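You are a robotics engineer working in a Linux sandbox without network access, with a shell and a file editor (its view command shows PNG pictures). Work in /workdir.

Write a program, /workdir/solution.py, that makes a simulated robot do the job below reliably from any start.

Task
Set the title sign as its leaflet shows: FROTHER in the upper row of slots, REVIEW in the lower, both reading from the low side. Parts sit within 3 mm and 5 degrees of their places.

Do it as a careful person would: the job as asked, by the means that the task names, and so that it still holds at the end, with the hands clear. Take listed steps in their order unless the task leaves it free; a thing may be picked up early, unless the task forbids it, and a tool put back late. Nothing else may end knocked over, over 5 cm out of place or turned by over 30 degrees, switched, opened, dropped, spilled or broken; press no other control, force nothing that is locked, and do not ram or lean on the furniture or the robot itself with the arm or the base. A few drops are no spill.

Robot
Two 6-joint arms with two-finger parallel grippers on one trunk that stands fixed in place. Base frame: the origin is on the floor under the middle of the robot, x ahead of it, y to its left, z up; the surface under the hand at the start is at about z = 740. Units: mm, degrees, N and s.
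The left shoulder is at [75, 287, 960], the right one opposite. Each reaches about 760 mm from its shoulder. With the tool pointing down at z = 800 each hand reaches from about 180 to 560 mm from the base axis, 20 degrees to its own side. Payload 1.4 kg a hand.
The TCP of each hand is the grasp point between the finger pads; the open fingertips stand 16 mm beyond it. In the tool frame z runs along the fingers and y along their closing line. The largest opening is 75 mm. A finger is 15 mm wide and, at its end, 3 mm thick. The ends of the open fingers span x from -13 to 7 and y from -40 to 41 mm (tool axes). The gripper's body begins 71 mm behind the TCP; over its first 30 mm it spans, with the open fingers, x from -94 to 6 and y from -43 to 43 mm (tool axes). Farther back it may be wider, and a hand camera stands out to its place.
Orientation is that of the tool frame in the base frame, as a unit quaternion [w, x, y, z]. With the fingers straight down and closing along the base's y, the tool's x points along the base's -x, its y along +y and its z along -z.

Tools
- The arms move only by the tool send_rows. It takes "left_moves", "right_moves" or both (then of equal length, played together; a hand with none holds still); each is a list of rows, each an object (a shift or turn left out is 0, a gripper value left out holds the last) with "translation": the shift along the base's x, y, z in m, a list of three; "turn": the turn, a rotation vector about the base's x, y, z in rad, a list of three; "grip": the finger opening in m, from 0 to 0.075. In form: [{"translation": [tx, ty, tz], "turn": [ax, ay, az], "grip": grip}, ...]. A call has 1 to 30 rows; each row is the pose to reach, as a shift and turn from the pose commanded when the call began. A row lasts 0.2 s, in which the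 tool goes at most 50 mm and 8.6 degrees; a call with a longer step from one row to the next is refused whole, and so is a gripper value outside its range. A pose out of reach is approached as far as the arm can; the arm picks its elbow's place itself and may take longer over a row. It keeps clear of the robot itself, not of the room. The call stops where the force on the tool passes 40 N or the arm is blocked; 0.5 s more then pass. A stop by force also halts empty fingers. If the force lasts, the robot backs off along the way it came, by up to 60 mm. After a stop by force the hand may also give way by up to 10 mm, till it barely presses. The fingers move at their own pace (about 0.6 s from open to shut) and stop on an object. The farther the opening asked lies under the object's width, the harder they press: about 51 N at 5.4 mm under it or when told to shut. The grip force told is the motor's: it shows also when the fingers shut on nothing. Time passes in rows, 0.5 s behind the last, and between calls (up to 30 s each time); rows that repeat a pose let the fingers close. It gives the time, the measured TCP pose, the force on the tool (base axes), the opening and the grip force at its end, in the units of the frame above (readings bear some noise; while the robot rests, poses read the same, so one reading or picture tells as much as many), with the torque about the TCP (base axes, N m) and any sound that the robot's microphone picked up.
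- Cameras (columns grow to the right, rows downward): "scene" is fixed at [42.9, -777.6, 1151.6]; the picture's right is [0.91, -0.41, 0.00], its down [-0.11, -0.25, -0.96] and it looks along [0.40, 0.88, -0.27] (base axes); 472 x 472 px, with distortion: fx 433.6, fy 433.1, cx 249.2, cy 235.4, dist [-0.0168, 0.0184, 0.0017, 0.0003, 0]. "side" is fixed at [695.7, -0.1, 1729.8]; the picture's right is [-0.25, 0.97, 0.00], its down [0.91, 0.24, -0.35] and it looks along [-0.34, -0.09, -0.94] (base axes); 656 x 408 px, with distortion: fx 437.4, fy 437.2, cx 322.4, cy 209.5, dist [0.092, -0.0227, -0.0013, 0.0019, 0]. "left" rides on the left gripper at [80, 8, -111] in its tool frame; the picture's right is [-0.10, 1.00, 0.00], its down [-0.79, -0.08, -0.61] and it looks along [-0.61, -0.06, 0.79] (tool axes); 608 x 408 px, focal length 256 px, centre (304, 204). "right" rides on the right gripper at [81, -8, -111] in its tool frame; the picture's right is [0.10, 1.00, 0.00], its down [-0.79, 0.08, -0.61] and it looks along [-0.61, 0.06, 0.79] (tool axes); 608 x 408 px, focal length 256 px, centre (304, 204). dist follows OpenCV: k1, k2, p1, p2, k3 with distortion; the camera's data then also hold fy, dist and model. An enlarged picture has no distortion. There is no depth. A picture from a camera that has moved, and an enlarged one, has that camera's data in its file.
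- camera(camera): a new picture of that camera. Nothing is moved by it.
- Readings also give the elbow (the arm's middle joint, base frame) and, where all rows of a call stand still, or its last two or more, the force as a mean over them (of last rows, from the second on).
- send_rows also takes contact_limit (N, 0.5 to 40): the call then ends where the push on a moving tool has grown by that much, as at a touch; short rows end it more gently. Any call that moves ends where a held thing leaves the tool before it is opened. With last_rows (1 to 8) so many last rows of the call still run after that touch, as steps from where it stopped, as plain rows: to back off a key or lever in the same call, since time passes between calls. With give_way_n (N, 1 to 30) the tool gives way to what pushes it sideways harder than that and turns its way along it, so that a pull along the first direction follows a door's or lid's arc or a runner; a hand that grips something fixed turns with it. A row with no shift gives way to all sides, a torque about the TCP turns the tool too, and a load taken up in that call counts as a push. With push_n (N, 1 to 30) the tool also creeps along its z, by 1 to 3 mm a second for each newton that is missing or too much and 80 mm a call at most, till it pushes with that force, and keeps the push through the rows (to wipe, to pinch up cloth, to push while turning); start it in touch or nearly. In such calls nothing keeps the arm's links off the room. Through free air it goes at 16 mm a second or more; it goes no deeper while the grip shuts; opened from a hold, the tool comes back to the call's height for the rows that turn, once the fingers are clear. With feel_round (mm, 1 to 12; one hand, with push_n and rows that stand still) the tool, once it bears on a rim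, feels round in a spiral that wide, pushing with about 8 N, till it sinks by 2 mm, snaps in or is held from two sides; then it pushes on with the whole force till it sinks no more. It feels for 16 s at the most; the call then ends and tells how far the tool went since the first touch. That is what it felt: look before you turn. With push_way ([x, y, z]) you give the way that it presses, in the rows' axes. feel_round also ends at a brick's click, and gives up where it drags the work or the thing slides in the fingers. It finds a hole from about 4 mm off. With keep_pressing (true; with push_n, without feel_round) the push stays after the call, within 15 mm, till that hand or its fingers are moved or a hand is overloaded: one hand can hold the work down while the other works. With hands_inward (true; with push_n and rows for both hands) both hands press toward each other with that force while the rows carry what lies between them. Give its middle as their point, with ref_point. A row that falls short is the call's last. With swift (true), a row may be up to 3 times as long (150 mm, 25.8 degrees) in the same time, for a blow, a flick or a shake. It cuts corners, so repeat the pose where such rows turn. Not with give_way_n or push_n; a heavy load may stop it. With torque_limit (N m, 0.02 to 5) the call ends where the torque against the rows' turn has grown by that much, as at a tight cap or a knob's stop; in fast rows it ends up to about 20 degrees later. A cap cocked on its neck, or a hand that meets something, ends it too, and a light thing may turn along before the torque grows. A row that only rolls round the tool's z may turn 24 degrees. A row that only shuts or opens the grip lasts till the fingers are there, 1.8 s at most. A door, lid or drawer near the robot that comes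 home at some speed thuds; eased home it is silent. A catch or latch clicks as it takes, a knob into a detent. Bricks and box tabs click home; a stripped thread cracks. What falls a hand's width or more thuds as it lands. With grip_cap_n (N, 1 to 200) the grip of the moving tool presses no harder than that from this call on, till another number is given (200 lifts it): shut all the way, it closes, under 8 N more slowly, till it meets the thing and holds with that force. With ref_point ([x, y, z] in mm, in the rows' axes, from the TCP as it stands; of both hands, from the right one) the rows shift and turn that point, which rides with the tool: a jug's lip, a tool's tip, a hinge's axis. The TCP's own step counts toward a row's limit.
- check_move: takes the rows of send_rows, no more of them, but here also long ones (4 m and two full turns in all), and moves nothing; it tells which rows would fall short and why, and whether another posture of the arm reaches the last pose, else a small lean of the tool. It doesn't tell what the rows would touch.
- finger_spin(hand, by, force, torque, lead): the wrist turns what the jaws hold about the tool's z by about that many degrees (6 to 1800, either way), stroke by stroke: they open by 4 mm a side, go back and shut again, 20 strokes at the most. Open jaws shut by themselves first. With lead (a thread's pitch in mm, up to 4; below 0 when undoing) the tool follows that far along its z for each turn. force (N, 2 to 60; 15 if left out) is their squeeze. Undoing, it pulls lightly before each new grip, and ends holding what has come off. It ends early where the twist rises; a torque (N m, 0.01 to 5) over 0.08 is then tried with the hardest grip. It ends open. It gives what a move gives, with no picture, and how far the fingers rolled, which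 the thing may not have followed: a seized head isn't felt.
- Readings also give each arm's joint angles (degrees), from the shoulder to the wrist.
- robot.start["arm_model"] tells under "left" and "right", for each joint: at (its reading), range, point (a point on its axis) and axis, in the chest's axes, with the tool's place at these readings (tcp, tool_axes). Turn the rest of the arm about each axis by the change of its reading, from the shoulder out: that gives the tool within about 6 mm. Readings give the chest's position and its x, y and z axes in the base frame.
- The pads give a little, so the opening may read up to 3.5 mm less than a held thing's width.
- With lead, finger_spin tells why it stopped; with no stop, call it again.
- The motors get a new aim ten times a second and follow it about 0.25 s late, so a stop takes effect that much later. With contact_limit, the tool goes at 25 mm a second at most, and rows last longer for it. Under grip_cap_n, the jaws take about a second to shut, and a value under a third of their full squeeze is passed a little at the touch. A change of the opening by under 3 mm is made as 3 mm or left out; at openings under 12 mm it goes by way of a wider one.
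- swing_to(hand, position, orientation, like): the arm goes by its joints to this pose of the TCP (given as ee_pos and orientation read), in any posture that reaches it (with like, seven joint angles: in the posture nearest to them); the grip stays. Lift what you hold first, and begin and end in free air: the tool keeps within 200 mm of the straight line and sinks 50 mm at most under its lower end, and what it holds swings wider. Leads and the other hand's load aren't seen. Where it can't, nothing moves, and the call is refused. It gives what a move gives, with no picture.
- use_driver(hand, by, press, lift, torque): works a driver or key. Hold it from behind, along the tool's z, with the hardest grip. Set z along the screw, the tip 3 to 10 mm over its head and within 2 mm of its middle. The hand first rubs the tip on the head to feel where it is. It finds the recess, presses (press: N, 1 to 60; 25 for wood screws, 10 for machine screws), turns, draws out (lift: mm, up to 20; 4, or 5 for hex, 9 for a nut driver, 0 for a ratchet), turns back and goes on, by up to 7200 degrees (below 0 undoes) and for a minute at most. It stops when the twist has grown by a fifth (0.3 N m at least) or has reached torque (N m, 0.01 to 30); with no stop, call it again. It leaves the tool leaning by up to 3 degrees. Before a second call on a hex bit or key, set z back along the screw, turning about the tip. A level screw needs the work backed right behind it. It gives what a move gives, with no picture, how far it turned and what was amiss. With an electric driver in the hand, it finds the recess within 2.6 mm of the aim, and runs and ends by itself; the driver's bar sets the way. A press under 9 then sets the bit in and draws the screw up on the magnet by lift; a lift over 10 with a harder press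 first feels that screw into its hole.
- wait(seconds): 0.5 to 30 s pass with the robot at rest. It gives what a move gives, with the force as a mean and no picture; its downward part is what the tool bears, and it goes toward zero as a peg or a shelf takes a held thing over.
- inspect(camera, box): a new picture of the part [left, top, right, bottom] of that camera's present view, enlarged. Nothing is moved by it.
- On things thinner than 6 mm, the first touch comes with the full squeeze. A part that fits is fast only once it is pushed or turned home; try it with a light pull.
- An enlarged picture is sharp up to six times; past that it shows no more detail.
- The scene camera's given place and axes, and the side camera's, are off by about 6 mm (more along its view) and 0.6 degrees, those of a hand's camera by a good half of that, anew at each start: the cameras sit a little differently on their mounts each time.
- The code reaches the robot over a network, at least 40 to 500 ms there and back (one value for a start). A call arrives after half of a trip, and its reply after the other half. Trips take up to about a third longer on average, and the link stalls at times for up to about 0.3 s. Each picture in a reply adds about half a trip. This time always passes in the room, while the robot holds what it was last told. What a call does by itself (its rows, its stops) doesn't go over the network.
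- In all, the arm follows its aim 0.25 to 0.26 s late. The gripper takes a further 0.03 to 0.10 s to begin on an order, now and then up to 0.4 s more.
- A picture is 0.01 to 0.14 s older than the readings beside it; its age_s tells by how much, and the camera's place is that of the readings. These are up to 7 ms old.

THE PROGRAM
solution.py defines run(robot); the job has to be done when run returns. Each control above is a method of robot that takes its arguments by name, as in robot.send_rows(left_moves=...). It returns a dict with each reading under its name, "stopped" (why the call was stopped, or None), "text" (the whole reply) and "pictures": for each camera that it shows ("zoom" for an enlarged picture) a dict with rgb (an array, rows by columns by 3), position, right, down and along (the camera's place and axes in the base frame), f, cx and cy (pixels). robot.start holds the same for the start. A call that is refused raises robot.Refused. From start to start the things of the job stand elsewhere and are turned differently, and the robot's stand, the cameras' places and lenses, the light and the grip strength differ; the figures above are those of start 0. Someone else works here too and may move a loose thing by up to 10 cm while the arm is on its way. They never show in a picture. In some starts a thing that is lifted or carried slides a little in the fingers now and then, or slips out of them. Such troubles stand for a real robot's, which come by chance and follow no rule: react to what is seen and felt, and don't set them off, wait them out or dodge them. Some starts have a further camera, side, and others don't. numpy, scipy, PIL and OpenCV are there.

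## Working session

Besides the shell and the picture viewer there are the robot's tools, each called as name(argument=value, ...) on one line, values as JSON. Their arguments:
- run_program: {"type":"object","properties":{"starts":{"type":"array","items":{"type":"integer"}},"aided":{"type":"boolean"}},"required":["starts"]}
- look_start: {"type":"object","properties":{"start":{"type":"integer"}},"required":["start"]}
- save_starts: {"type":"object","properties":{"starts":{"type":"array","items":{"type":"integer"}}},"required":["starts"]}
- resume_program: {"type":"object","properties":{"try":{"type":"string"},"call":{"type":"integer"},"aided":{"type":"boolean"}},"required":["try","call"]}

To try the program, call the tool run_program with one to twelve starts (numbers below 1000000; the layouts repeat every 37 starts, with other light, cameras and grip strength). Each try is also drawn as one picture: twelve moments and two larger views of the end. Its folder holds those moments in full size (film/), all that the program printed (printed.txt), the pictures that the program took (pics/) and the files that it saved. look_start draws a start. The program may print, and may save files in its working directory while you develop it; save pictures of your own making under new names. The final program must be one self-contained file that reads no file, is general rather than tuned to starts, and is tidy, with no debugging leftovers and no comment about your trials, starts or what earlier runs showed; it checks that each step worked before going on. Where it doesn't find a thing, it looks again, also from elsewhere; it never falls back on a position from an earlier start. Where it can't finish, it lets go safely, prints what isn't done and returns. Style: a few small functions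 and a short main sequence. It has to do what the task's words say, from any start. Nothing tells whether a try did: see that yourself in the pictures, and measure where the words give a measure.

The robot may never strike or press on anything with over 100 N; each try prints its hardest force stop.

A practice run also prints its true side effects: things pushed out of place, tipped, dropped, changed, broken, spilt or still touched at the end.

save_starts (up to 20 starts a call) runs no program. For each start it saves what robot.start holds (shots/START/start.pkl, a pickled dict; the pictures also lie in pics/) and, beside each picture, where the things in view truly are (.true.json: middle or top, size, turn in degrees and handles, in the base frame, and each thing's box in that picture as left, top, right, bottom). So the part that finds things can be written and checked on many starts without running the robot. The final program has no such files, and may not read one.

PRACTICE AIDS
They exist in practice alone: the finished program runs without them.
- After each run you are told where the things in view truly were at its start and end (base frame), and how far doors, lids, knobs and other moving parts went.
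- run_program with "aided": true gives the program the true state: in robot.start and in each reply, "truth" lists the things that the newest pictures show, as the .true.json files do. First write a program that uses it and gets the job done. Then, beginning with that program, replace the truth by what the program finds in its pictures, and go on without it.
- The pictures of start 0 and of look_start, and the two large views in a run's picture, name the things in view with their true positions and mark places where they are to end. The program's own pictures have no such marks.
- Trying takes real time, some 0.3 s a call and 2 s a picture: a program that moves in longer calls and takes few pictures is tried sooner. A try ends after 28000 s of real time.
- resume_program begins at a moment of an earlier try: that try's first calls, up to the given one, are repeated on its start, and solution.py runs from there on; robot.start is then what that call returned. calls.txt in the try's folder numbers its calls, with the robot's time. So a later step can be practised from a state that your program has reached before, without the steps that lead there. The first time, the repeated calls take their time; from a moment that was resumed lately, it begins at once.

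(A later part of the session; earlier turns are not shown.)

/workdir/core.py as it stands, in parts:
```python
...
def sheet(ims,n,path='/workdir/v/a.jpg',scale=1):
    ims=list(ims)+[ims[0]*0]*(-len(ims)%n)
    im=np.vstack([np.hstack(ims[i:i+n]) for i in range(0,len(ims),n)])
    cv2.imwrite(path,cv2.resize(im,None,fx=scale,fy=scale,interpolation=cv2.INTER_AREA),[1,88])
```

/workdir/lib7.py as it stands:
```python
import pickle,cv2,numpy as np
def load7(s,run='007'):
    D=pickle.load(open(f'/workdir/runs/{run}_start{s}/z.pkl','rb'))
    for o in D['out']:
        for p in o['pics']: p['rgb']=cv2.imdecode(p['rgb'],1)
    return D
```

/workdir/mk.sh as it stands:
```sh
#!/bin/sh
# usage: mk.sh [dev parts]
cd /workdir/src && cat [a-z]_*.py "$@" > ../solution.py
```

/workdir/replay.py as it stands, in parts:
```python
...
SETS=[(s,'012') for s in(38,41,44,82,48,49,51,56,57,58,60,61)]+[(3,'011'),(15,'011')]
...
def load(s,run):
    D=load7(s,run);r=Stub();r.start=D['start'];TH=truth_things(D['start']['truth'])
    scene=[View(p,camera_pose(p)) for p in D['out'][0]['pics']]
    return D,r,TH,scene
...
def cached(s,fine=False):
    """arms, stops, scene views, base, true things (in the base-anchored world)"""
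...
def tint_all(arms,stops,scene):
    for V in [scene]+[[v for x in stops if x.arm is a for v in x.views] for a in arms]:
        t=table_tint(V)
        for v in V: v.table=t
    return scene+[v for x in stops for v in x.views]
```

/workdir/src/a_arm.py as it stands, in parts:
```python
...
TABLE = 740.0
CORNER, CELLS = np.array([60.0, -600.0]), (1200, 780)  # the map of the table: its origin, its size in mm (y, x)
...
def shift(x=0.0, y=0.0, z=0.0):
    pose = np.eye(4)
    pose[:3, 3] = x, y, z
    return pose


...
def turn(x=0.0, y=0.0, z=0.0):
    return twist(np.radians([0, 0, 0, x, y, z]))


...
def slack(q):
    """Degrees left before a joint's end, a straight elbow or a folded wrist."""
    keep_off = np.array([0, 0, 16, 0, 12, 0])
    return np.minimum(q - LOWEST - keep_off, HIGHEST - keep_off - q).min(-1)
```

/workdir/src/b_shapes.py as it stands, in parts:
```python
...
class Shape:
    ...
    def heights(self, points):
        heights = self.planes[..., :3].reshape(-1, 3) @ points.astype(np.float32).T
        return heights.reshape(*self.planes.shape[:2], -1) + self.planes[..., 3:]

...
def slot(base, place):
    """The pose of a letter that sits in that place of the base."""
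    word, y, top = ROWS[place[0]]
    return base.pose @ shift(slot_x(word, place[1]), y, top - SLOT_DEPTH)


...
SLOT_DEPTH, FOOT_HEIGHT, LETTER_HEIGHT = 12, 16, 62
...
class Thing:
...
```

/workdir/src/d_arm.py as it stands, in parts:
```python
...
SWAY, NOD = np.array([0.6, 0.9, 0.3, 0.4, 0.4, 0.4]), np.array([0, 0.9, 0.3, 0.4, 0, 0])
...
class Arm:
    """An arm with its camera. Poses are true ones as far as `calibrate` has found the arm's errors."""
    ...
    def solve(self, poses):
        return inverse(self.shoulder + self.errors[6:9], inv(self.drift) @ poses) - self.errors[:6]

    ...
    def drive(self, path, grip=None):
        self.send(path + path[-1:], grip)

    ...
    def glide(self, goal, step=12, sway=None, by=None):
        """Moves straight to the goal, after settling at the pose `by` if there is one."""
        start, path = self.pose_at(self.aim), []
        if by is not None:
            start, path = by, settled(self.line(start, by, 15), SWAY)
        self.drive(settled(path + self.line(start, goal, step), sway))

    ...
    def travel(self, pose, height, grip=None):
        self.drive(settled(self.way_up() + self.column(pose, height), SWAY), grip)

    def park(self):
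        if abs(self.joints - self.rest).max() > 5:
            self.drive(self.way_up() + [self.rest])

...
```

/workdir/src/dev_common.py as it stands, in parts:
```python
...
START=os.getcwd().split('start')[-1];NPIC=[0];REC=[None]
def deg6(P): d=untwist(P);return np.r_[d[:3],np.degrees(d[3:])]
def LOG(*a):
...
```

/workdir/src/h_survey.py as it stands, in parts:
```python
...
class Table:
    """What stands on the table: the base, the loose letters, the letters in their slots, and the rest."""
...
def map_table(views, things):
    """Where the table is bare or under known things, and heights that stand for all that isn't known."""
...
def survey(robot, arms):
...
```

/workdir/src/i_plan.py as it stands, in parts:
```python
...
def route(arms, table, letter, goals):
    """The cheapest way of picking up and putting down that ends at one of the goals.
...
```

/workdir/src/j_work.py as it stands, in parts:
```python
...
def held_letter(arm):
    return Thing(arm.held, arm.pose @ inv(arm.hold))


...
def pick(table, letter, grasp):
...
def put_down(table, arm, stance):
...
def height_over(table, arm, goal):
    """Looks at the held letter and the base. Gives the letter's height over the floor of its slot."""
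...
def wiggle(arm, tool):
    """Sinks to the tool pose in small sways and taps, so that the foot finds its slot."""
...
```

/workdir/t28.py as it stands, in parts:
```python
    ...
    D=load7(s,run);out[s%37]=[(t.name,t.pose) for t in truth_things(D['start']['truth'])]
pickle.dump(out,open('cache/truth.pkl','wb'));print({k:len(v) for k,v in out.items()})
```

```bash
cd /workdir; for s in 0 22 16; do echo == $s; grep -E "=====|MISS|TROUBLE|NO ROUTE|named" runs/020_start$s/log.txt | cut -c1-200; done; grep "slot (" runs/020_start22/log.txt | tail -26 | awk '{print $3,$4,$5,$6,$7}' | paste - - - -
```

```text
== 0
56 named I:870/+353 L:625/+240 R:882/+114 R:1023/+79 E:1091/+139 W:945/+703 V:1182/+527 E:1218/+112 P:788/+63 E:1192/+99 R:888/+103 T:1067/+450 O:467/+195 F:1172/+126 H:795/+292
56 ===== F 2.3 left 32.0 [429.6 139.8] -> [576.5 116.5 810. ] 24.0
67 ===== R 3.3 left 32.0 [ 451.4 -167.3] -> [577.4  73.5 810. ] 42.0
79 ===== O 5.3 left 12 [294.1 142.5] -> [440. 125. 740.] 15.0
88 ===== O 2.8 left 32.0 [442.3 123. ] -> [578.2  30.5 810. ] 39.0
100 ===== T 3.2 left 32.0 [370.1  89.4] -> [579.1 -12.5 810. ] 42.0
111 ===== H 2.8 right 32.0 [352.4 158.7] -> [580.  -55.5 810. ] 39.0
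124 ===== E 2.8 right 32.0 [351.9 -28.7] -> [580.9 -98.4 810. ] 33.0
135 ===== R 2.7 right 32.0 [ 415.7 -117.6] -> [ 581.7 -141.4  810. ] 30.0
146 ===== R 4.1 right 32.0 [326.3  76.3] -> [340.  75. 740.] 15.0
155 ===== R 2.1 left 32.0 [342.   78.1] -> [524.9  94.  750. ] 15.0
167 MISS 0
172 MISS 0
177 MISS 1.5
182 MISS -1.5
187 MISS 0
192 MISS 3
197 MISS -3
198 TROUBLE the R doesn't go into its slot
258 named I:844/+347 L:522/+222 E:933/+105 W:808/+597 V:1124/+489 P:704/+57 E:1050/+85 R:978/+153 F:592/+64 R:661/+128 O:791/+505 T:720/+373 H:785/+372 E:752/+120 R:590/+106
258 ===== R 2.2 left 32.0 [446.8 127.5] -> [525.2  94.3 750. ] 18.0
271 ===== E 2.5 left 32.0 [ 322.2 -104.6] -> [526.1  51.3 750. ] 15.0
282 MISS 0
289 ===== V 2.5 left 32.0 [418.5 -40.2] -> [527.    8.4 750. ] 24.0
300 ===== I 2.3 right 20.0 [ 362.9 -184.6] -> [527.9 -34.6 750. ] 24.0
314 ===== E 4.6 left 32.0 [466.4  50. ] -> [440.  50. 740.] 15.0
324 ===== E 2.5 right 32.0 [443.5  47.2] -> [528.7 -77.6 750. ] 21.0
336 ===== W 3.8 left 35.0 [241.2 -92.1] -> [ 529.6 -120.6  750. ] 63.0
405 named L:448/+221 P:660/+59 F:521/+57 R:579/+114 O:720/+470 T:685/+351 H:784/+366 E:743/+113 R:573/+106 R:768/+136 E:905/+123 V:722/+389 I:640/+334 E:936/+130 W:1170/+971
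== 22
56 named I:394/+123 F:571/+51 O:678/+423 L:478/+124 E:803/+89 T:970/+435 V:803/+353 H:1326/+404 W:1380/+956 E:1244/+183 R:1189/+121 P:875/+31 E:1243/+122 R:900/+97 R:803/+113
56 ===== F 4.9 right 32.0 [ 506.7 -275.5] -> [ 390. -250.  740.] 15.0
65 ===== F 2.7 left 32.0 [ 392.8 -250.2] -> [579.9  77.1 810. ] 45.0
78 ===== R 3.1 left 32.0 [340.9  56.6] -> [582.   34.1 810. ] 36.0
89 ===== O 5.1 right 32.0 [ 470.3 -231.8] -> [ 540. -275.  740.] 15.0
99 ===== O 2.9 right 32.0 [ 542.5 -275.6] -> [584.   -8.8 810. ] 42.0
110 ===== T 2.9 right 32.0 [ 403.6 -169.3] -> [586.1 -51.8 810. ] 36.0
121 MISS 0
126 MISS 0
133 ===== H 2.7 right 32.0 [424.3 -94. ] -> [588.2 -94.7 810. ] 33.0
144 ===== E 2.7 right 32.0 [413.2  42.5] -> [ 590.3 -137.7  810. ] 30.0
149 TROUBLE the right arm was stopped: stopped in row 6 (right hand): the held thing left the tool; the commanded pose is now the measured one
204 named I:371/+114 L:440/+114 E:779/+91 V:1051/+414 W:1144/+791 E:1284/+170 R:1118/+121 P:865/+28 R:851/+99 F:661/+73 R:679/+134 O:782/+533 T:651/+350 H:728/+336
204 ===== E 4.9 right 12 [ 342.8 -174.6] -> [ 365. -175.  740.] 15.0
213 ===== E 2.7 right 32.0 [ 367.  -174.2] -> [ 590.4 -137.9  810. ] 30.0
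224 ===== R 2.9 right 32.0 [348.8 -11.7] -> [ 592.5 -180.8  810. ] 27.0
235 ===== R 2.2 left 32.0 [393.3 109.7] -> [529.1  52.9 750. ] 21.0
247 ===== E 4.9 right 12 [471.7 -37. ] -> [440.  25. 740.] 15.0
257 ===== E 2.6 left 32.0 [441.6  27.5] -> [531.2   9.9 750. ] 27.0
269 ===== V 2.6 right 32.0 [ 457.9 -152.1] -> [533.2 -33.  750. ] 24.0
281 ===== I 3.2 right 20.0 [ 316.1 -290.3] -> [535.3 -76.  750. ] 15.0
290 MISS 0
295 MISS 0
300 MISS 1.5
305 MISS -1.5
305 TROUBLE the right arm can't reach
365 named L:460/+121 I:1009/+415 W:1224/+823 P:848/+33 F:700/+68 R:689/+142 O:772/+519 T:649/+342 H:707/+342 E:677/+108 R:510/+101 R:996/+131 E:966/+129 V:847/+420
365 ===== I 2.2 right 20.0 [443.7 -99.1] -> [534.3 -75.  750. ] 21.0
376 NO ROUTE (1, 4)
376 ===== W 2.5 right 35.0 [358.2 -84. ] -> [ 538.6 -160.9  750. ] 30.0
442 named L:386/+111 P:787/+42 F:675/+71 R:687/+143 O:756/+502 T:651/+349 H:712/+343 E:699/+104 R:497/+107 R:955/+135 E:966/+131 V:818/+414 I:712/+351 W:1082/+855
442 NO ROUTE (1, 4)
== 16
56 named R:614/+103 E:646/+45 I:729/+323 E:1054/+128 L:601/+211 R:1096/+92 W:1396/+954 H:1079/+366 E:1194/+139 F:1342/+151 P:889/+76 V:1348/+433 R:956/+96 O:667/+445 T:490/+208
56 ===== F 2.5 left 32.0 [355.5  -9.3] -> [545.6  63.9 810. ] 33.0
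67 ===== R 2.8 right 32.0 [357.3  40.5] -> [551.7  21.3 810. ] 39.0
80 ===== O 2.7 right 32.0 [374.3 106.6] -> [557.8 -21.2 810. ] 33.0
91 ===== T 8.0 left 12 [558.1 135.9] -> [340. -25. 740.] 51.0
101 ===== T 2.7 right 32.0 [343.9 -28.4] -> [563.9 -63.8 810. ] 30.0
113 ===== H 3.3 right 32.0 [278.2 -98.6] -> [ 570.  -106.4  810. ] 24.0
127 ===== E 2.7 right 32.0 [ 429.9 -288.1] -> [ 576.1 -148.9  810. ] 24.0
139 ===== R 2.9 right 32.0 [ 335.9 -178.1] -> [ 582.3 -191.5  810. ] 24.0
151 ===== R 5.5 right 32.0 [ 258.1 -289.4] -> [ 290. -150.  740.] 3.0
162 ===== R 2.2 left 32.0 [ 292.2 -148. ] -> [497.1  35.2 750. ] 24.0
173 MISS 0
178 MISS 0
183 MISS 1.5
190 ===== E 2.7 left 32.0 [421.4 -87.5] -> [503.3  -7.4 750. ] 33.0
201 ===== V 2.4 right 32.0 [418.9   9.3] -> [509.4 -49.9 750. ] 18.0
214 MISS 0
221 ===== I 2.2 right 20.0 [ 350.9 -243.1] -> [515.5 -92.5 750. ] 18.0
233 ===== E 3.7 right 32.0 [ 414.4 -238.9] -> [ 521.6 -135.   750. ] 12.0
244 MISS 0
249 MISS 0
256 ===== W 2.3 right 35.0 [ 394.5 -136.4] -> [ 527.7 -177.6  750. ] 15.0
323 named L:550/+249 P:800/+77 F:648/+67 R:658/+125 O:733/+453 T:596/+284 H:765/+338 E:813/+117 R:675/+125 R:757/+93 E:1016/+140 V:876/+479 I:762/+373 E:1071/+139 W:1374/+1087
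(0, 0) s0.64 n1774 700.0	(0, 1) s0.61 n1917 689.3	(0, 2) s0.63 n2001 774.0	(0, 3) s0.62 n1731 648.8
(0, 4) s0.58 n2137 707.0	(0, 5) s0.57 n2075 674.6	(0, 6) s0.57 n1593 508.8	(1, 0) s0.65 n2465 998.0
(1, 1) s0.63 n2506 966.9	(1, 2) s0.64 n2212 860.0	(1, 3) s0.21 n1774 -70.0	(1, 4) s0.18 n2805 -204.9
(1, 5) s0.13 n2690 -325.6	(0, 0) s0.63 n1749 675.2	(0, 1) s0.60 n1928 686.2	(0, 2) s0.62 n2028 755.9
(0, 3) s0.62 n1733 652.1	(0, 4) s0.58 n2139 713.4	(0, 5) s0.58 n2088 697.5	(0, 6) s0.56 n1604 495.4
(1, 0) s0.64 n2466 956.0	(1, 1) s0.63 n2521 966.3	(1, 2) s0.62 n2198 818.2	(1, 3) s0.63 n1856 710.1
(1, 4) s0.19 n2791 -168.5	(1, 5) s0.64 n2772 1085.4		
```

```bash
cd /workdir; cat > rec.py <<'E'
import pickle,glob,sys
def load_rec(run,s):
    d=glob.glob('/workdir/runs/%s_start%s'%(run,s))[0];f=open(d+'/rec.pkl','rb');R=[None]
    while True:
        try: R.append(pickle.load(f))
        except EOFError: return d,R
if __name__=='__main__':
    d,R=load_rec(*sys.argv[1:3])
    for n in sys.argv[3:]: print(n,R[int(n)][0],R[int(n)][2]['text'][:900])
E
python3 rec.py 020 6 211 213 | cut -c1-700; grep -E "offset|MISS|=====" runs/020_start0/log.txt | awk '$1>=155 && $1<=290'; grep -E "offset|MISS|=====" runs/020_start22/log.txt | awk '$1>=281 && $1<=310'
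```

```text
211 send_rows t: 393.4
left_ee_pos: [381.0, 360.1, 1089.5]
left_orientation: [0.338, -0.084, 0.937, 0.03]
left_wrist_force: [-0.1, 0.6, -0.8]
left_torque: [-0.01, 0.02, 0.0]
left_gripper_width: 0.0
left_grip_force: 38.5
left_joint angles: [-10.7, -11.2, 0.0, 95.7, 55.8, 89.6, -0.4]
left_elbow: [29.2, 293.9, 1219.0]
right_ee_pos: [254.2, 75.5, 842.0]
right_orientation: [0.304, 0.128, 0.944, 0.008]
right_wrist_force: [0.4, 0.6, -0.1]
right_torque: [0.01, 0.01, 0.0]
right_gripper_width: 45.6
right_grip_force: 0.1
right_joint angles: [70.5, 31.7, 0.0, 97.7, 41.3, 124.3, 83.1]
right_elbow: [113.1, -151.0, 1185.0]
right joints allow a turn about the tool's z of: [30.0, -110.0]
chest position: [-0.1, 0.0, 960.1]
chest axes: [[1.0, 0.0, 0.0], [0.0, 1.0, 0.0], [0.0, 0.0, 1.0]]
213 send_rows t: 395.4
left_ee_pos: [381.0, 360.1, 1089.4]
left_orientation: [0.338, -0.083, 0.937, 0.029]
left_wrist_force: [0.8, -0.8, 0.8]
left_torque: [-0.04, 0.0, 0.0]
left_gripper_width: 0.0
left_grip_force: 38.9
left_joint angles: [-10.7, -11.2, 0.0, 95.7, 55.8, 89.6, -0.4]
left_elbow: [29.2, 293.9, 1219.0]
right_ee_pos: [254.4, 79.6, 830.3]
right_orientation: [0.304, 0.132, 0.943, 0.015]
right_wrist_force: [0.7, 0.3, 0.4]
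right_torque: [0.03, 0.03, 0.03]
right_gripper_width: 45.6
right_grip_force: 0.0
right_joint angles: [70.6, 33.0, 0.0, 98.6, 38.5, 124.1, 83.4]
right_elbow: [114.0, -146.0, 1180.9]
right hand out of reach, approached as far as the arm can: row 4 (row 4: the arm would meet the robot's body; short by 14.0 mm and 2.0 degrees)
right joints allow a turn about the tool's z of: [30.0, 0.0]
chest position: [-0.1, 0.0, 960.1]
chest axes: [[1.0, 0.0, 0.0], [0.0, 1.0, 0.0], [0.0, 0.0, 1
155 ===== R 2.1 left 32.0 [342.   78.1] -> [524.9  94.  750. ] 15.0
164 offset [-1.1  0.  30.9 -0.6 -0.6 -0.3]
167 offset [ 1.3 12.  12.8  2.3 -0.6  0.1]
167 MISS 0
169 offset [ 0.1 -1.  30.6 -0.5  0.1  0.3]
172 offset [ 2.2 11.4 12.6  2.7 -0.5  0.1]
172 MISS 0
174 offset [ 1.9 -0.1 34.2 -0.   0.   0. ]
177 offset [ 0.7 12.1 12.7  2.5 -0.5  0. ]
177 MISS 1.5
179 offset [ 1.6 -2.2 31.6 -0.5  0.  -0. ]
182 offset [ 2.2 11.3 12.6  2.6 -0.6  0. ]
182 MISS -1.5
184 offset [-1.9 -0.9 31.1 -0.5  0.1  0.4]
187 offset [ 2.7 12.5 12.9  2.7 -0.7  0.1]
187 MISS 0
189 offset [ 0.8 -3.8 31.  -1.2 -0.1 -0.2]
192 offset [ 2.1 12.9 12.7  2.6 -0.4  0.3]
192 MISS 3
194 offset [-2.6 -3.3 29.1 -1.   0.1  0.2]
197 offset [ 1.   1.5 10.7  0.8 -0.5 -0. ]
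197 MISS -3
258 ===== R 2.2 left 32.0 [446.8 127.5] -> [525.2  94.3 750. ] 18.0
266 offset [-1.8  1.8 34.7 -1.  -1.1 -0.8]
269 offset [ 0.2 -0.1  5.6 -0.4 -0.2 -0.1]
271 ===== E 2.5 left 32.0 [ 322.2 -104.6] -> [526.1  51.3 750. ] 15.0
279 offset [-2.3  2.3 36.6 -0.2 -0.3  0.3]
282 offset [ 1.7  3.5 14.3  1.1 -0.2 -0.2]
282 MISS 0
284 offset [-1.   1.3 32.1 -0.1 -0.1  0.2]
287 offset [-0.5 -0.8  4.3  0.3  0.5  0.2]
289 ===== V 2.5 left 32.0 [418.5 -40.2] -> [527.    8.4 750. ] 24.0
281 ===== I 3.2 right 20.0 [ 316.1 -290.3] -> [535.3 -76.  750. ] 15.0
287 offset [-2.7 -2.7 34.4 -0.7 -0.   0. ]
290 offset [ 1.8 -4.1 13.4 -2.1 -0.5  0.1]
290 MISS 0
292 offset [-0.7  0.8 35.1  0.1  0.1 -0.1]
295 offset [ 0.9 -3.  13.6 -1.3 -0.3  0.1]
295 MISS 0
297 offset [-0.6  2.  28.   0.8  0.1  0. ]
300 offset [ 0.1  0.5  6.5 -0.7 -0.8  0.1]
300 MISS 1.5
302 offset [ 0.9  0.6 30.7  0.   0.4 -0.1]
305 offset [ 1.2 -4.9 13.9 -1.5 -1.1  0.3]
305 MISS -1.5
```

View /workdir/runs/020_start22/film.png

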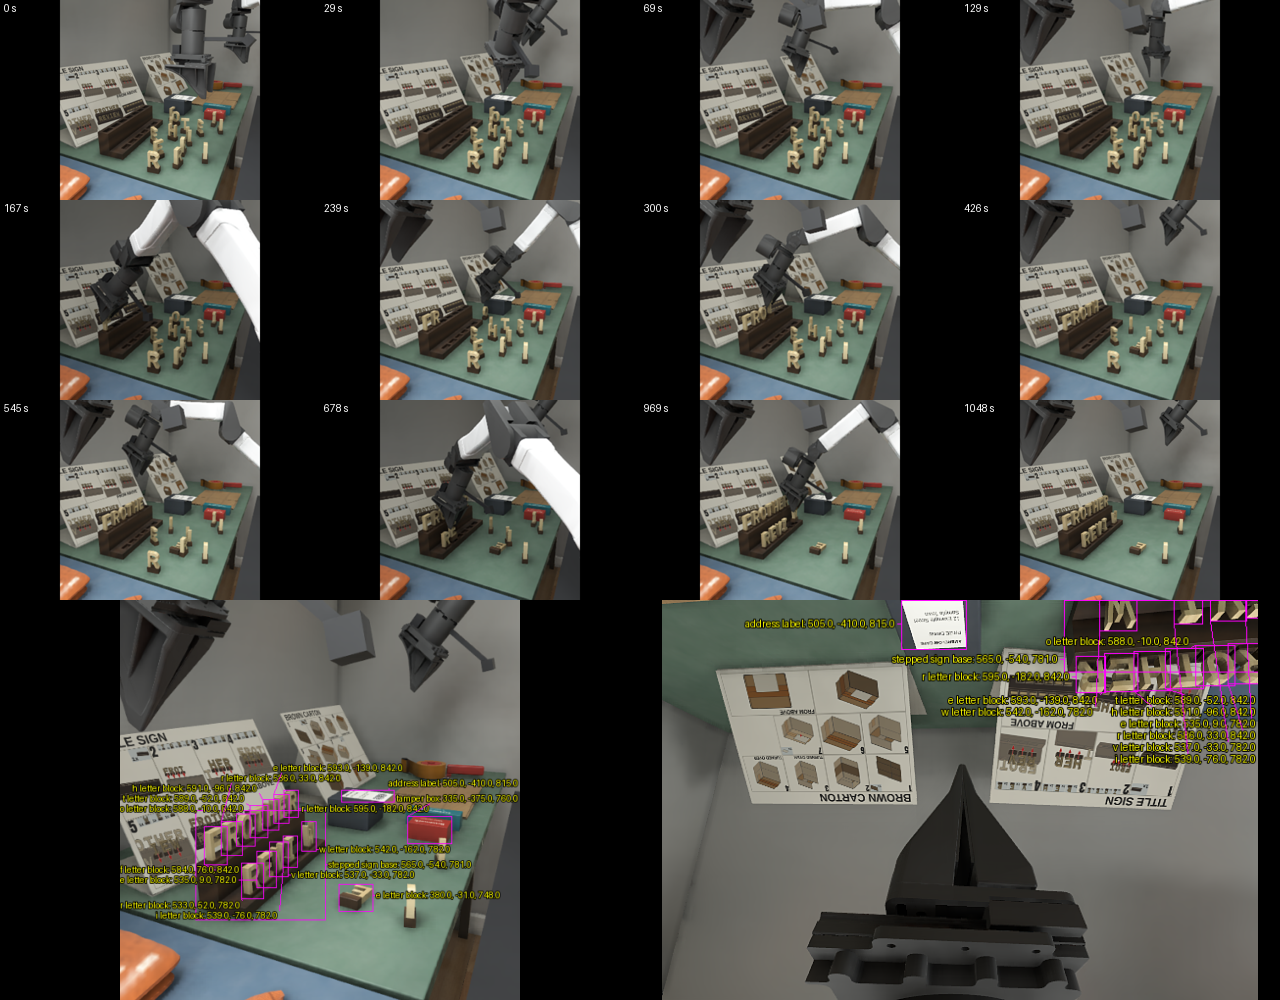

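```bash
cd /workdir; cat > src/dev_ins.py <<'E'

def lean_in(arm,goal,sx,sy,al=12,be=6,over=5,az=4):
    corner=np.array([17.5*sx,9*sy,0]);n=28;rows=np.arange(n)
    K=np.interp(rows,[0,15,21],[1,1,0]);S=np.interp(rows,[0,7,15,21,26],[-5,-5,over,over-1,0]);Z=np.interp(rows,[0,7,15,21,25],[18,4,1,-3,-6])
    F=np.interp(rows,[-1,2,23,27],[0,1,1,0])
    def pose(k,s,z): return goal@shift(*corner+[s*sx,s*sy,z])@turn(x=-sy*al*k,y=sx*be*k)@shift(*-corner)@arm.hold
    out=(goal[:3,3]-arm.shoulder)*[1,1,0];out/=norm(out);side=np.cross([0,0,1],out)
    P=[shift(*F[i]*(3*np.sin(i*np.pi/2)*side+[0,0,az*(-1)**i]))@pose(K[i],S[i],Z[i]) for i in rows]
    if arm.slack(np.array(P+[pose(1,-5,24)])).min()<-5: return False
    arm.glide(pose(1,-5,24),sway=SWAY)
    arm.drive(list(arm.solve(np.array(P))));return True
def dev(robot):
    global grasps
    arms=[Arm(robot,h) for h in('left','right')]
    T=survey(robot,arms);rng=np.random.default_rng(int(START));g0=grasps
    grasps=lambda arms,name:[g for g in g0(arms,name) if g.width>15 and 14<np.degrees(np.arccos(-g.hold[2,2]))<25]
    for arm,slots in zip(arms,([(1,0),(1,1)],[(1,3),(1,4)])):
        res=[(route([arm],T,l,[slot(T.base,slots[0])@turn(z=y) for y in(0,180)]),l) for l in T.loose if l.name in 'ERTHIF']
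        (cost,g,to),l=min(res,key=lambda x:x[0][0]);LOG('=====',l.name,cost,np.degrees(np.arccos(-g.hold[2,2])))
        if to[2,3]<TABLE+5: continue
        pick(T,l,g);was=l.pose;flip=inv(slot(T.base,slots[0]))@to
        for sl in slots:
            goal=slot(T.base,sl)@flip;f=int(round(flip[0,0]))
            if arm.slack(shift(z=25)@goal@arm.hold)<1: LOG('skip',sl);continue
            for rep in range(4):
                err=rng.uniform(-2.5,2.5,2)
                for var in ('C','Lo','Li'):
                    arm.travel(goal@arm.hold,SLOT_DEPTH+22)
                    height_over(T,arm,goal);g2=goal@shift(*err);ok=True
                    if var=='C': wiggle(arm,g2@arm.hold)
                    else: ok=lean_in(arm,g2,f,f*(1 if var=='Lo' else -1))
                    if ok:
                        height_over(T,arm,goal)
                        LOG('RES',arm.name,sl,var,'err',err*f,'off',deg6(inv(slot(T.base,sl))@held_letter(arm).pose@inv(flip)))
                    arm.glide(shift(z=34)@goal@arm.hold)
        put_down(T,arm,was);arm.park()
E
./mk.sh dev_common.py dev_ins.py; python3 -c "import solution"
```

```text
(no output)
```

run_program(starts=[0,16], aided=true)

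```text
start 0: the program ran to its end; ended at 314 s after 151 calls; force stops 0; side effects: none; picture: runs/021_start0/film.png
truly, at the start (base frame, mm): stepped sign base middle [559.0, -8.0, 781.0], turned -89.0 degrees; f letter block middle [434.0, 145.0, 771.0], turned -93.0 degrees; r letter block middle [331.0, 81.0, 771.0], turned 94.0 degrees; o letter block middle [299.0, 147.0, 771.0], turned 64.0 degrees; t letter block middle [375.0, 94.0, 771.0], turned -52.0 degrees; h letter block middle [357.0, 163.0, 771.0], turned -173.0 degrees; e letter block middle [327.0, -99.0, 771.0], turned 112.0 degrees; r letter block middle [456.0, -162.0, 771.0], turned 173.0 degrees; r letter block middle [420.0, -112.0, 771.0], turned -25.0 degrees; e letter block middle [357.0, -23.0, 771.0], turned -70.0 degrees; v letter block middle [423.0, -35.0, 771.0], turned -64.0 degrees; i letter block middle [367.0, -179.0, 771.0], turned -158.0 degrees; e letter block middle [471.0, 54.0, 771.0], turned 60.0 degrees; w letter block middle [246.0, -87.0, 771.0], turned -41.0 degrees; l letter block middle [280.0, -180.0, 771.0], turned -71.0 degrees; p letter block middle [280.0, 45.0, 771.0], turned -75.0 degrees
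truly, at the end (base frame, mm): stepped sign base middle [558.0, -8.0, 781.0], turned -89.0 degrees; f letter block middle [434.0, 145.0, 771.0], turned -93.0 degrees; r letter block middle [331.0, 81.0, 771.0], turned 94.0 degrees; o letter block middle [299.0, 147.0, 771.0], turned 64.0 degrees; t letter block middle [375.0, 94.0, 771.0], turned -52.0 degrees; h letter block middle [357.0, 163.0, 771.0], turned -173.0 degrees; e letter block middle [327.0, -99.0, 771.0], turned 112.0 degrees; r letter block middle [456.0, -162.0, 771.0], turned 173.0 degrees; r letter block middle [420.0, -112.0, 771.0], turned -25.0 degrees; e letter block middle [357.0, -23.0, 771.0], turned -70.0 degrees; v letter block middle [423.0, -35.0, 771.0], turned -64.0 degrees; i letter block middle [367.0, -179.0, 771.0], turned -158.0 degrees; e letter block middle [483.0, -20.0, 750.0], turned -12.0 degrees; w letter block middle [246.0, -87.0, 771.0], turned -41.0 degrees; leaflet middle [773.0, -59.0, 873.0], turned -87.0 degrees; p letter block middle [280.0, 45.0, 771.0], turned -75.0 degrees
EXC

start 16: the program ran to its end; ended at 382 s after 167 calls; force stops 0; side effects: none; picture: runs/021_start16/film.png
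truly, at the start (base frame, mm): stepped sign base middle [548.0, -77.0, 781.0], turned -82.0 degrees; f letter block middle [365.0, -17.0, 771.0], turned -85.0 degrees; r letter block middle [344.0, -185.0, 771.0], turned -24.0 degrees; o letter block middle [385.0, 98.0, 771.0], turned -31.0 degrees; t letter block middle [568.0, 126.0, 771.0], turned -23.0 degrees; h letter block middle [287.0, -105.0, 771.0], turned -77.0 degrees; e letter block middle [436.0, -296.0, 771.0], turned -94.0 degrees; r letter block middle [367.0, 33.0, 771.0], turned 3.0 degrees; r letter block middle [265.0, -296.0, 771.0], turned 61.0 degrees; e letter block middle [430.0, -96.0, 771.0], turned -174.0 degrees; v letter block middle [428.0, 1.0, 771.0], turned 60.0 degrees; i letter block middle [358.0, -251.0, 771.0], turned -179.0 degrees; e letter block middle [421.0, -247.0, 771.0], turned 161.0 degrees; w letter block middle [402.0, -144.0, 771.0], turned -112.0 degrees; l letter block middle [280.0, -230.0, 771.0], turned -71.0 degrees; orange t-shirt middle [310.0, 445.0, 749.0], its own corners (two of the hem, then the upper outer ends) [[338.0, 460.0, 748.0], [416.0, 539.0, 755.0], [390.0, 220.0, 741.0], [411.0, 512.0, 748.0]], the middle of its top edge [434.0, 475.0, 742.0], 46% lying open
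truly, at the end (base frame, mm): stepped sign base middle [547.0, -77.0, 781.0], turned -82.0 degrees; f letter block middle [365.0, -17.0, 771.0], turned -85.0 degrees; r letter block middle [344.0, -185.0, 771.0], turned -24.0 degrees; o letter block middle [385.0, 98.0, 771.0], turned -31.0 degrees; t letter block middle [568.0, 126.0, 771.0], turned -23.0 degrees; h letter block middle [287.0, -105.0, 771.0], turned -77.0 degrees; e letter block middle [436.0, -296.0, 771.0], turned -94.0 degrees; r letter block middle [514.0, -12.0, 785.0], turned 98.0 degrees; r letter block middle [265.0, -296.0, 771.0], turned 61.0 degrees; e letter block middle [430.0, -96.0, 771.0], turned -174.0 degrees; v letter block middle [428.0, 1.0, 771.0], turned 60.0 degrees; i letter block middle [358.0, -251.0, 771.0], turned -179.0 degrees; e letter block middle [421.0, -247.0, 771.0], turned 161.0 degrees; w letter block middle [402.0, -144.0, 771.0], turned -112.0 degrees; p letter block middle [280.0, -5.0, 771.0], turned -75.0 degrees; leaflet middle [739.0, -96.0, 873.0], turned -90.0 degrees
EXC
```

```bash
cd /workdir; for s in 0 16; do grep -E "=====|skip|Trouble|Error" runs/021_start$s/log.txt; python3 - <<E
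import re
for l in open('runs/021_start$s/log.txt'):
    if 'RES' in l:
        n=[float(x) for x in re.findall(r'-?\d+\.\d*',l)];w=l.split()
        if w[5]=='C': print('\n',w[2][0],w[4],'err %4.1f %4.1f'%tuple(n[:2]),end=' | ')
        print(w[5],'%5.1f %5.1f %5.1f'%tuple(n[2:5]),end=' | ')
E
done
```

```text
56 ===== E 2.1 18.0
    raise Trouble(f"the {self.name} arm was stopped: {reply['stopped']}")
<run_path>.Trouble: the left arm was stopped: stopped in row 7 (left hand): the held thing left the tool; the commanded pose is now the measured one

 l 0) err -0.7  1.2 | C   0.2  -0.4   1.9 | Li   0.7  -0.2   2.0 | 
 l 0) err  2.3  2.4 | C   0.8  -0.3   2.1 | Li   2.6   4.4  13.2 | 
 l 0) err -1.6 -2.1 | C   0.2  -0.1   1.9 | Li   0.6  -0.4   2.2 | 
 l 0) err -0.5 -1.1 | C   0.4  -0.2   1.9 | Li   0.6  -0.4   2.2 | 
 l 1) err -0.2 -2.2 | C  -0.9  -2.0   3.6 | Li  -0.3  -2.1   4.1 | 
 l 1) err -1.6  2.5 | C   0.7   6.7  11.4 | Li   0.4  -0.8   3.0 | 56 ===== R 2.2 24.0
    raise Trouble(f"the {self.name} arm was stopped: {reply['stopped']}")
<run_path>.Trouble: the left arm was stopped: stopped in row 17 (left hand): the held thing left the tool; the commanded pose is now the measured one

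 l 0) err -0.3  0.3 | C   3.6   6.4  12.5 | Li   0.3  -0.3   1.3 | 
 l 0) err  2.0  0.8 | C   3.0   2.3  12.4 | Li   0.2  -0.4   1.5 | 
 l 0) err -0.6  2.4 | C   3.2   6.2  12.7 | Li   0.2  -0.1   1.3 | 
 l 0) err -1.9 -1.8 | C  -0.2  -0.2   1.3 | Li   0.3  -0.5   1.2 | 
 l 1) err  2.3 -1.5 | C   6.0   2.3  12.3 | Li  -0.2   4.1  -1.4 | 
 l 1) err  1.6 -1.0 | C  -0.4  -1.5   2.6 | Li   0.4   2.5  -0.1 | 
 l 1) err  1.7 -1.0 | C   0.1  -0.6   1.8 | Li   0.8   2.7  -0.3 | 
```

```bash
cd /workdir; for s in 0 16; do grep -E "in hand|RES" runs/021_start$s/log.txt | tail -16 | cut -c1-130; tail -3 runs/021_start$s/calls.txt; done; python3 rec.py 021 16 167 | cut -c1-400 | grep -vE "right_|chest|elbow"; python3 rec.py 021 0 151 | cut -c1-400| grep -vE "right_|chest|elbow"
```

```text
119 in hand E s0.74 n150 [ 0.1 -0.4  0.1 -0.4 -0.1  0.3] #41
119 RES left (1, 0) Li err [-0.5 -1.1] off [ 0.6 -0.4  2.2  0.7  0.1  0.4]
122 in hand E s0.66 n170 [ 0.  -0.3  0.2 -0.5 -0.   0.2] #43
125 in hand E s0.73 n150 [-0.1  0.4 -0.1  0.7  0.1 -0.2] #45
125 RES left (1, 1) C err [-0.2 -2.2] off [-0.9 -2.   3.6 -0.5 -0.3 -0.3]
128 in hand E s0.67 n170 [ 0.6 -0.1 -2.4 -0.4 -0.5  0.2] #47
131 in hand E s0.66 n169 [ 0.1  0.7 -0.1  0.8 -0.2 -0.2] #49
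134 in hand E s0.76 n139 [ 0.  -0.4  0.  -0.4 -0.1  0.4] #51
134 RES left (1, 1) Li err [-0.2 -2.2] off [-0.3 -2.1  4.1  0.8  0.5  0.7]
137 in hand E s0.68 n170 [-0.2  0.3  0.1  0.2  0.4 -0.5] #53
140 in hand E s0.69 n170 [-0.1 -0.8  0.  -0.8  0.2  0.2] #55
140 RES left (1, 1) C err [-1.6  2.5] off [ 0.7  6.7 11.4  2.8 -0.3 -0.2]
143 in hand E s0.67 n170 [ 0.  -0.   0.  -0.  -0.1  0.1] #57
146 in hand E s0.67 n170 [-0.   0.4 -0.2  0.7  0.  -0.3] #59
149 in hand E s0.71 n150 [-0.  -0.   0.  -0.   0.   0.1] #61
149 RES left (1, 1) Li err [-1.6  2.5] off [ 0.4 -0.8  3.   0.   0.3  0. ]
149 310.4 s inspect
150 312.3 s send_rows
151 314.3 s send_rows
135 in hand R s0.57 n152 [-0.1 -0.6  0.  -0.2 -0.1 -0.3] #51
135 RES left (1, 1) Li err [ 2.3 -1.5] off [-0.2  4.1 -1.4  1.8  0.7 -0.2]
138 in hand R s0.58 n172 [-0.1 -0.1  0.2 -0.7  0.2  0.2] #53
141 in hand R s0.56 n153 [-0.   0.2 -0.   0.8 -0.1 -0.3] #55
141 RES left (1, 1) C err [ 1.6 -1. ] off [-0.4 -1.5  2.6 -1.1  0.3 -0.2]
144 in hand R s0.58 n172 [-0.  -0.1  0.3 -0.8  0.2  0.1] #57
147 in hand R s0.59 n172 [-0.   0.   0.  -0.1  0.1  0.1] #59
150 in hand R s0.56 n153 [ 0.   0.1 -0.2  0.9 -0.3 -0.3] #61
150 RES left (1, 1) Li err [ 1.6 -1. ] off [ 0.4  2.5 -0.1  1.1  0.6 -1. ]
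153 in hand R s0.57 n173 [-0.  -0.1  0.2 -0.8  0.2  0.2] #63
156 in hand R s0.57 n154 [ 0.   0.2 -0.1  0.8 -0.2 -0.1] #65
156 RES left (1, 1) C err [ 1.7 -1. ] off [ 0.1 -0.6  1.8 -0.9  0.3  0. ]
159 in hand R s0.58 n172 [-0.  -0.1  0.3 -0.9  0.2  0.1] #67
162 in hand R s0.58 n174 [ 0.1 -0.  -0.3  0.6 -0.2  0.2] #69
165 in hand R s0.55 n152 [-0.   0.2  0.1  0.3 -0.  -0.3] #71
165 RES left (1, 1) Li err [ 1.7 -1. ] off [ 0.8  2.7 -0.3  1.8  0.2 -0.3]
165 375.5 s inspect
166 377.7 s send_rows
167 382.2 s send_rows
167 send_rows t: 382.2
left_ee_pos: [510.9, -9.5, 830.4]
left_orientation: [0.237, -0.061, 0.969, 0.033]
left_wrist_force: [-1.7, 0.9, -0.6]
left_torque: [-0.01, 0.0, 0.02]
left_gripper_width: 0.0
left_grip_force: 41.1
left_joint angles: [37.7, 59.9, 0.0, 49.4, 51.8, 110.6, 41.5]
left joints allow a turn about the tool's z of: [160.0, -70.0]
stopped in row 17 (left hand): the held thing left the tool; the commanded pose is now the measured one
151 send_rows t: 314.3
left_ee_pos: [523.8, 41.3, 945.4]
left_orientation: [0.215, -0.028, 0.976, -0.023]
left_wrist_force: [0.8, -1.0, 1.7]
left_torque: [-0.02, -0.01, -0.01]
left_gripper_width: 0.0
left_grip_force: 38.9
left_joint angles: [30.0, 51.7, 0.0, 38.4, 67.1, 100.5, 31.2]
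left joints allow a turn about the tool's z of: [150.0, -80.0]
heard: thud
stopped in row 7 (left hand): the held thing left the tool; the commanded pose is now the measured one
```

View /workdir/runs/021_start16/film.png

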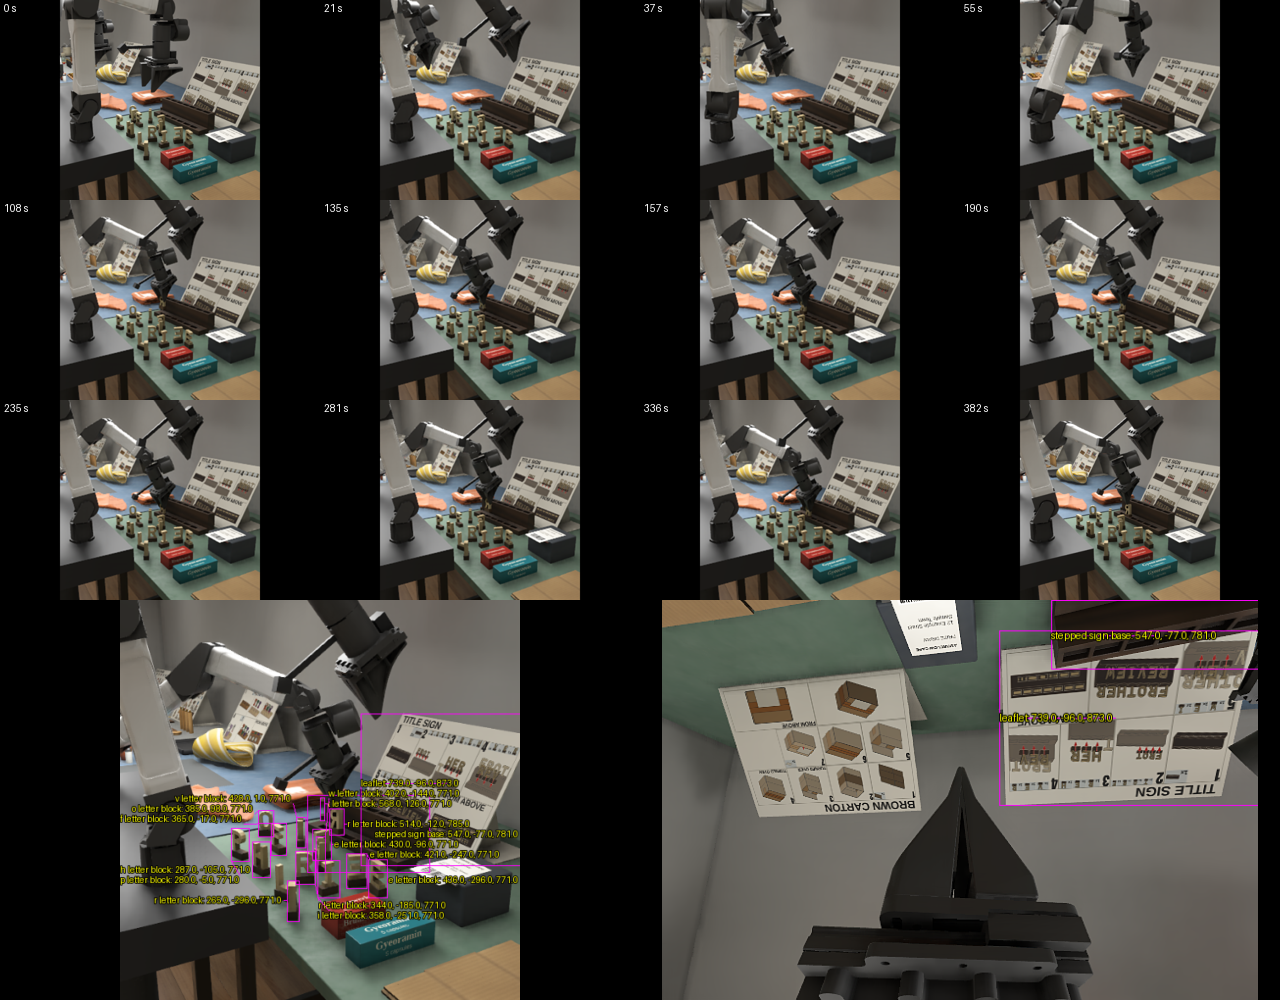

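```bash
cd /workdir; cat > t33.py <<'E'
from replay import *
out={}
for s,_ in SETS:
    arms,stops,scene,base,TW=cached(s,True);V=tint_all(arms,stops,scene)
    bare,cl=map_table(V,TW);out[s%37]=dict(base=base.pose,letters=[(l.name,l.pose) for l in TW[1:]],bare=bare,clutter=cl)
S=pickle.load(open('cache/state9.pkl','rb'));out[9]=dict(base=S['base'],letters=S['loose'],bare=S['bare'],clutter=S['clutter'])
for s in (0,6,16,22): out[s]=pickle.load(open('runs/020_start%d/table56.pkl'%s,'rb'))
T=pickle.load(open('cache/truth.pkl','rb'))
for k in T:
    if k not in out:
        bare=np.zeros(CELLS,bool);bare[300:760,150:640]=1
        out[k]=dict(base=T[k][0][1],letters=T[k][1:],bare=bare,clutter=np.zeros(CELLS,np.uint8),fake=1)
pickle.dump(out,open('cache/tables.pkl','wb'));print(sorted(out),[k for k in out if 'fake' in out[k]])
ims=[]
for k in sorted(out):
    if 'fake' in out[k]: continue
    D=out[k];t=Table(Thing('base',D['base']),[Thing(*l) for l in D['letters']],D['bare'],D['clutter'])
    im=np.dstack([t.heights()*3,t.bare*np.uint8(90),t.clutter*3])[120:960:2,60:760:2].transpose(1,0,2)[::-1,::-1].copy();cv2.putText(im,str(k),(5,25),0,.8,(255,255,255),2);ims.append(im)
sheet(ims,5,scale=0.8)
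E
OMP_NUM_THREADS=1 python3 t33.py; python3 - <<'E'
from rec import *
import re,collections
for s in (0,6,16,22):
    d,R=load_rec('020',s);c=collections.Counter()
    for n,r in enumerate(R[1:],1):
        for l in r[2]['text'].split('\n'):
            if not re.match(r'(t|left_.*|right_.*|chest.*|.* joints allow.*):',l): c[re.sub(r'[\d.]+','#',l)[:110]]+=1
    print(s,dict(c))
print(R[1][2].keys())
E
```

```text
[0, 1, 2, 3, 4, 5, 6, 7, 8, 9, 10, 11, 12, 13, 14, 15, 16, 17, 18, 19, 20, 21, 22, 23, 24, 25] [2, 5, 10, 13, 17, 18, 25]
0 {'# times; it has an f, cx and cy of its own': 167}
6 {'# times; it has an f, cx and cy of its own': 152, "right hand out of reach, approached as far as the arm can: row # (row #: the arm would meet the robot's body; ": 9}
16 {'# times; it has an f, cx and cy of its own': 125, "right hand out of reach, approached as far as the arm can: row # (row #: the arm would meet the robot's body; ": 4}
22 {'# times; it has an f, cx and cy of its own': 197, 'stopped in row # (right hand): the held thing left the tool; the commanded pose is now the measured one': 1}
dict_keys(['stopped', 'text', 't', 'left_ee_pos', 'left_orientation', 'left_wrist_force', 'left_torque', 'left_gripper_width', 'left_grip_force', 'left_joint angles', 'left_elbow', 'right_ee_pos', 'right_orientation', 'right_wrist_force', 'right_torque', 'right_gripper_width', 'right_grip_force', 'right_joint angles', 'right_elbow', "left joints allow a turn about the tool's z of", 'chest position', 'chest axes', 'pictures'])
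```

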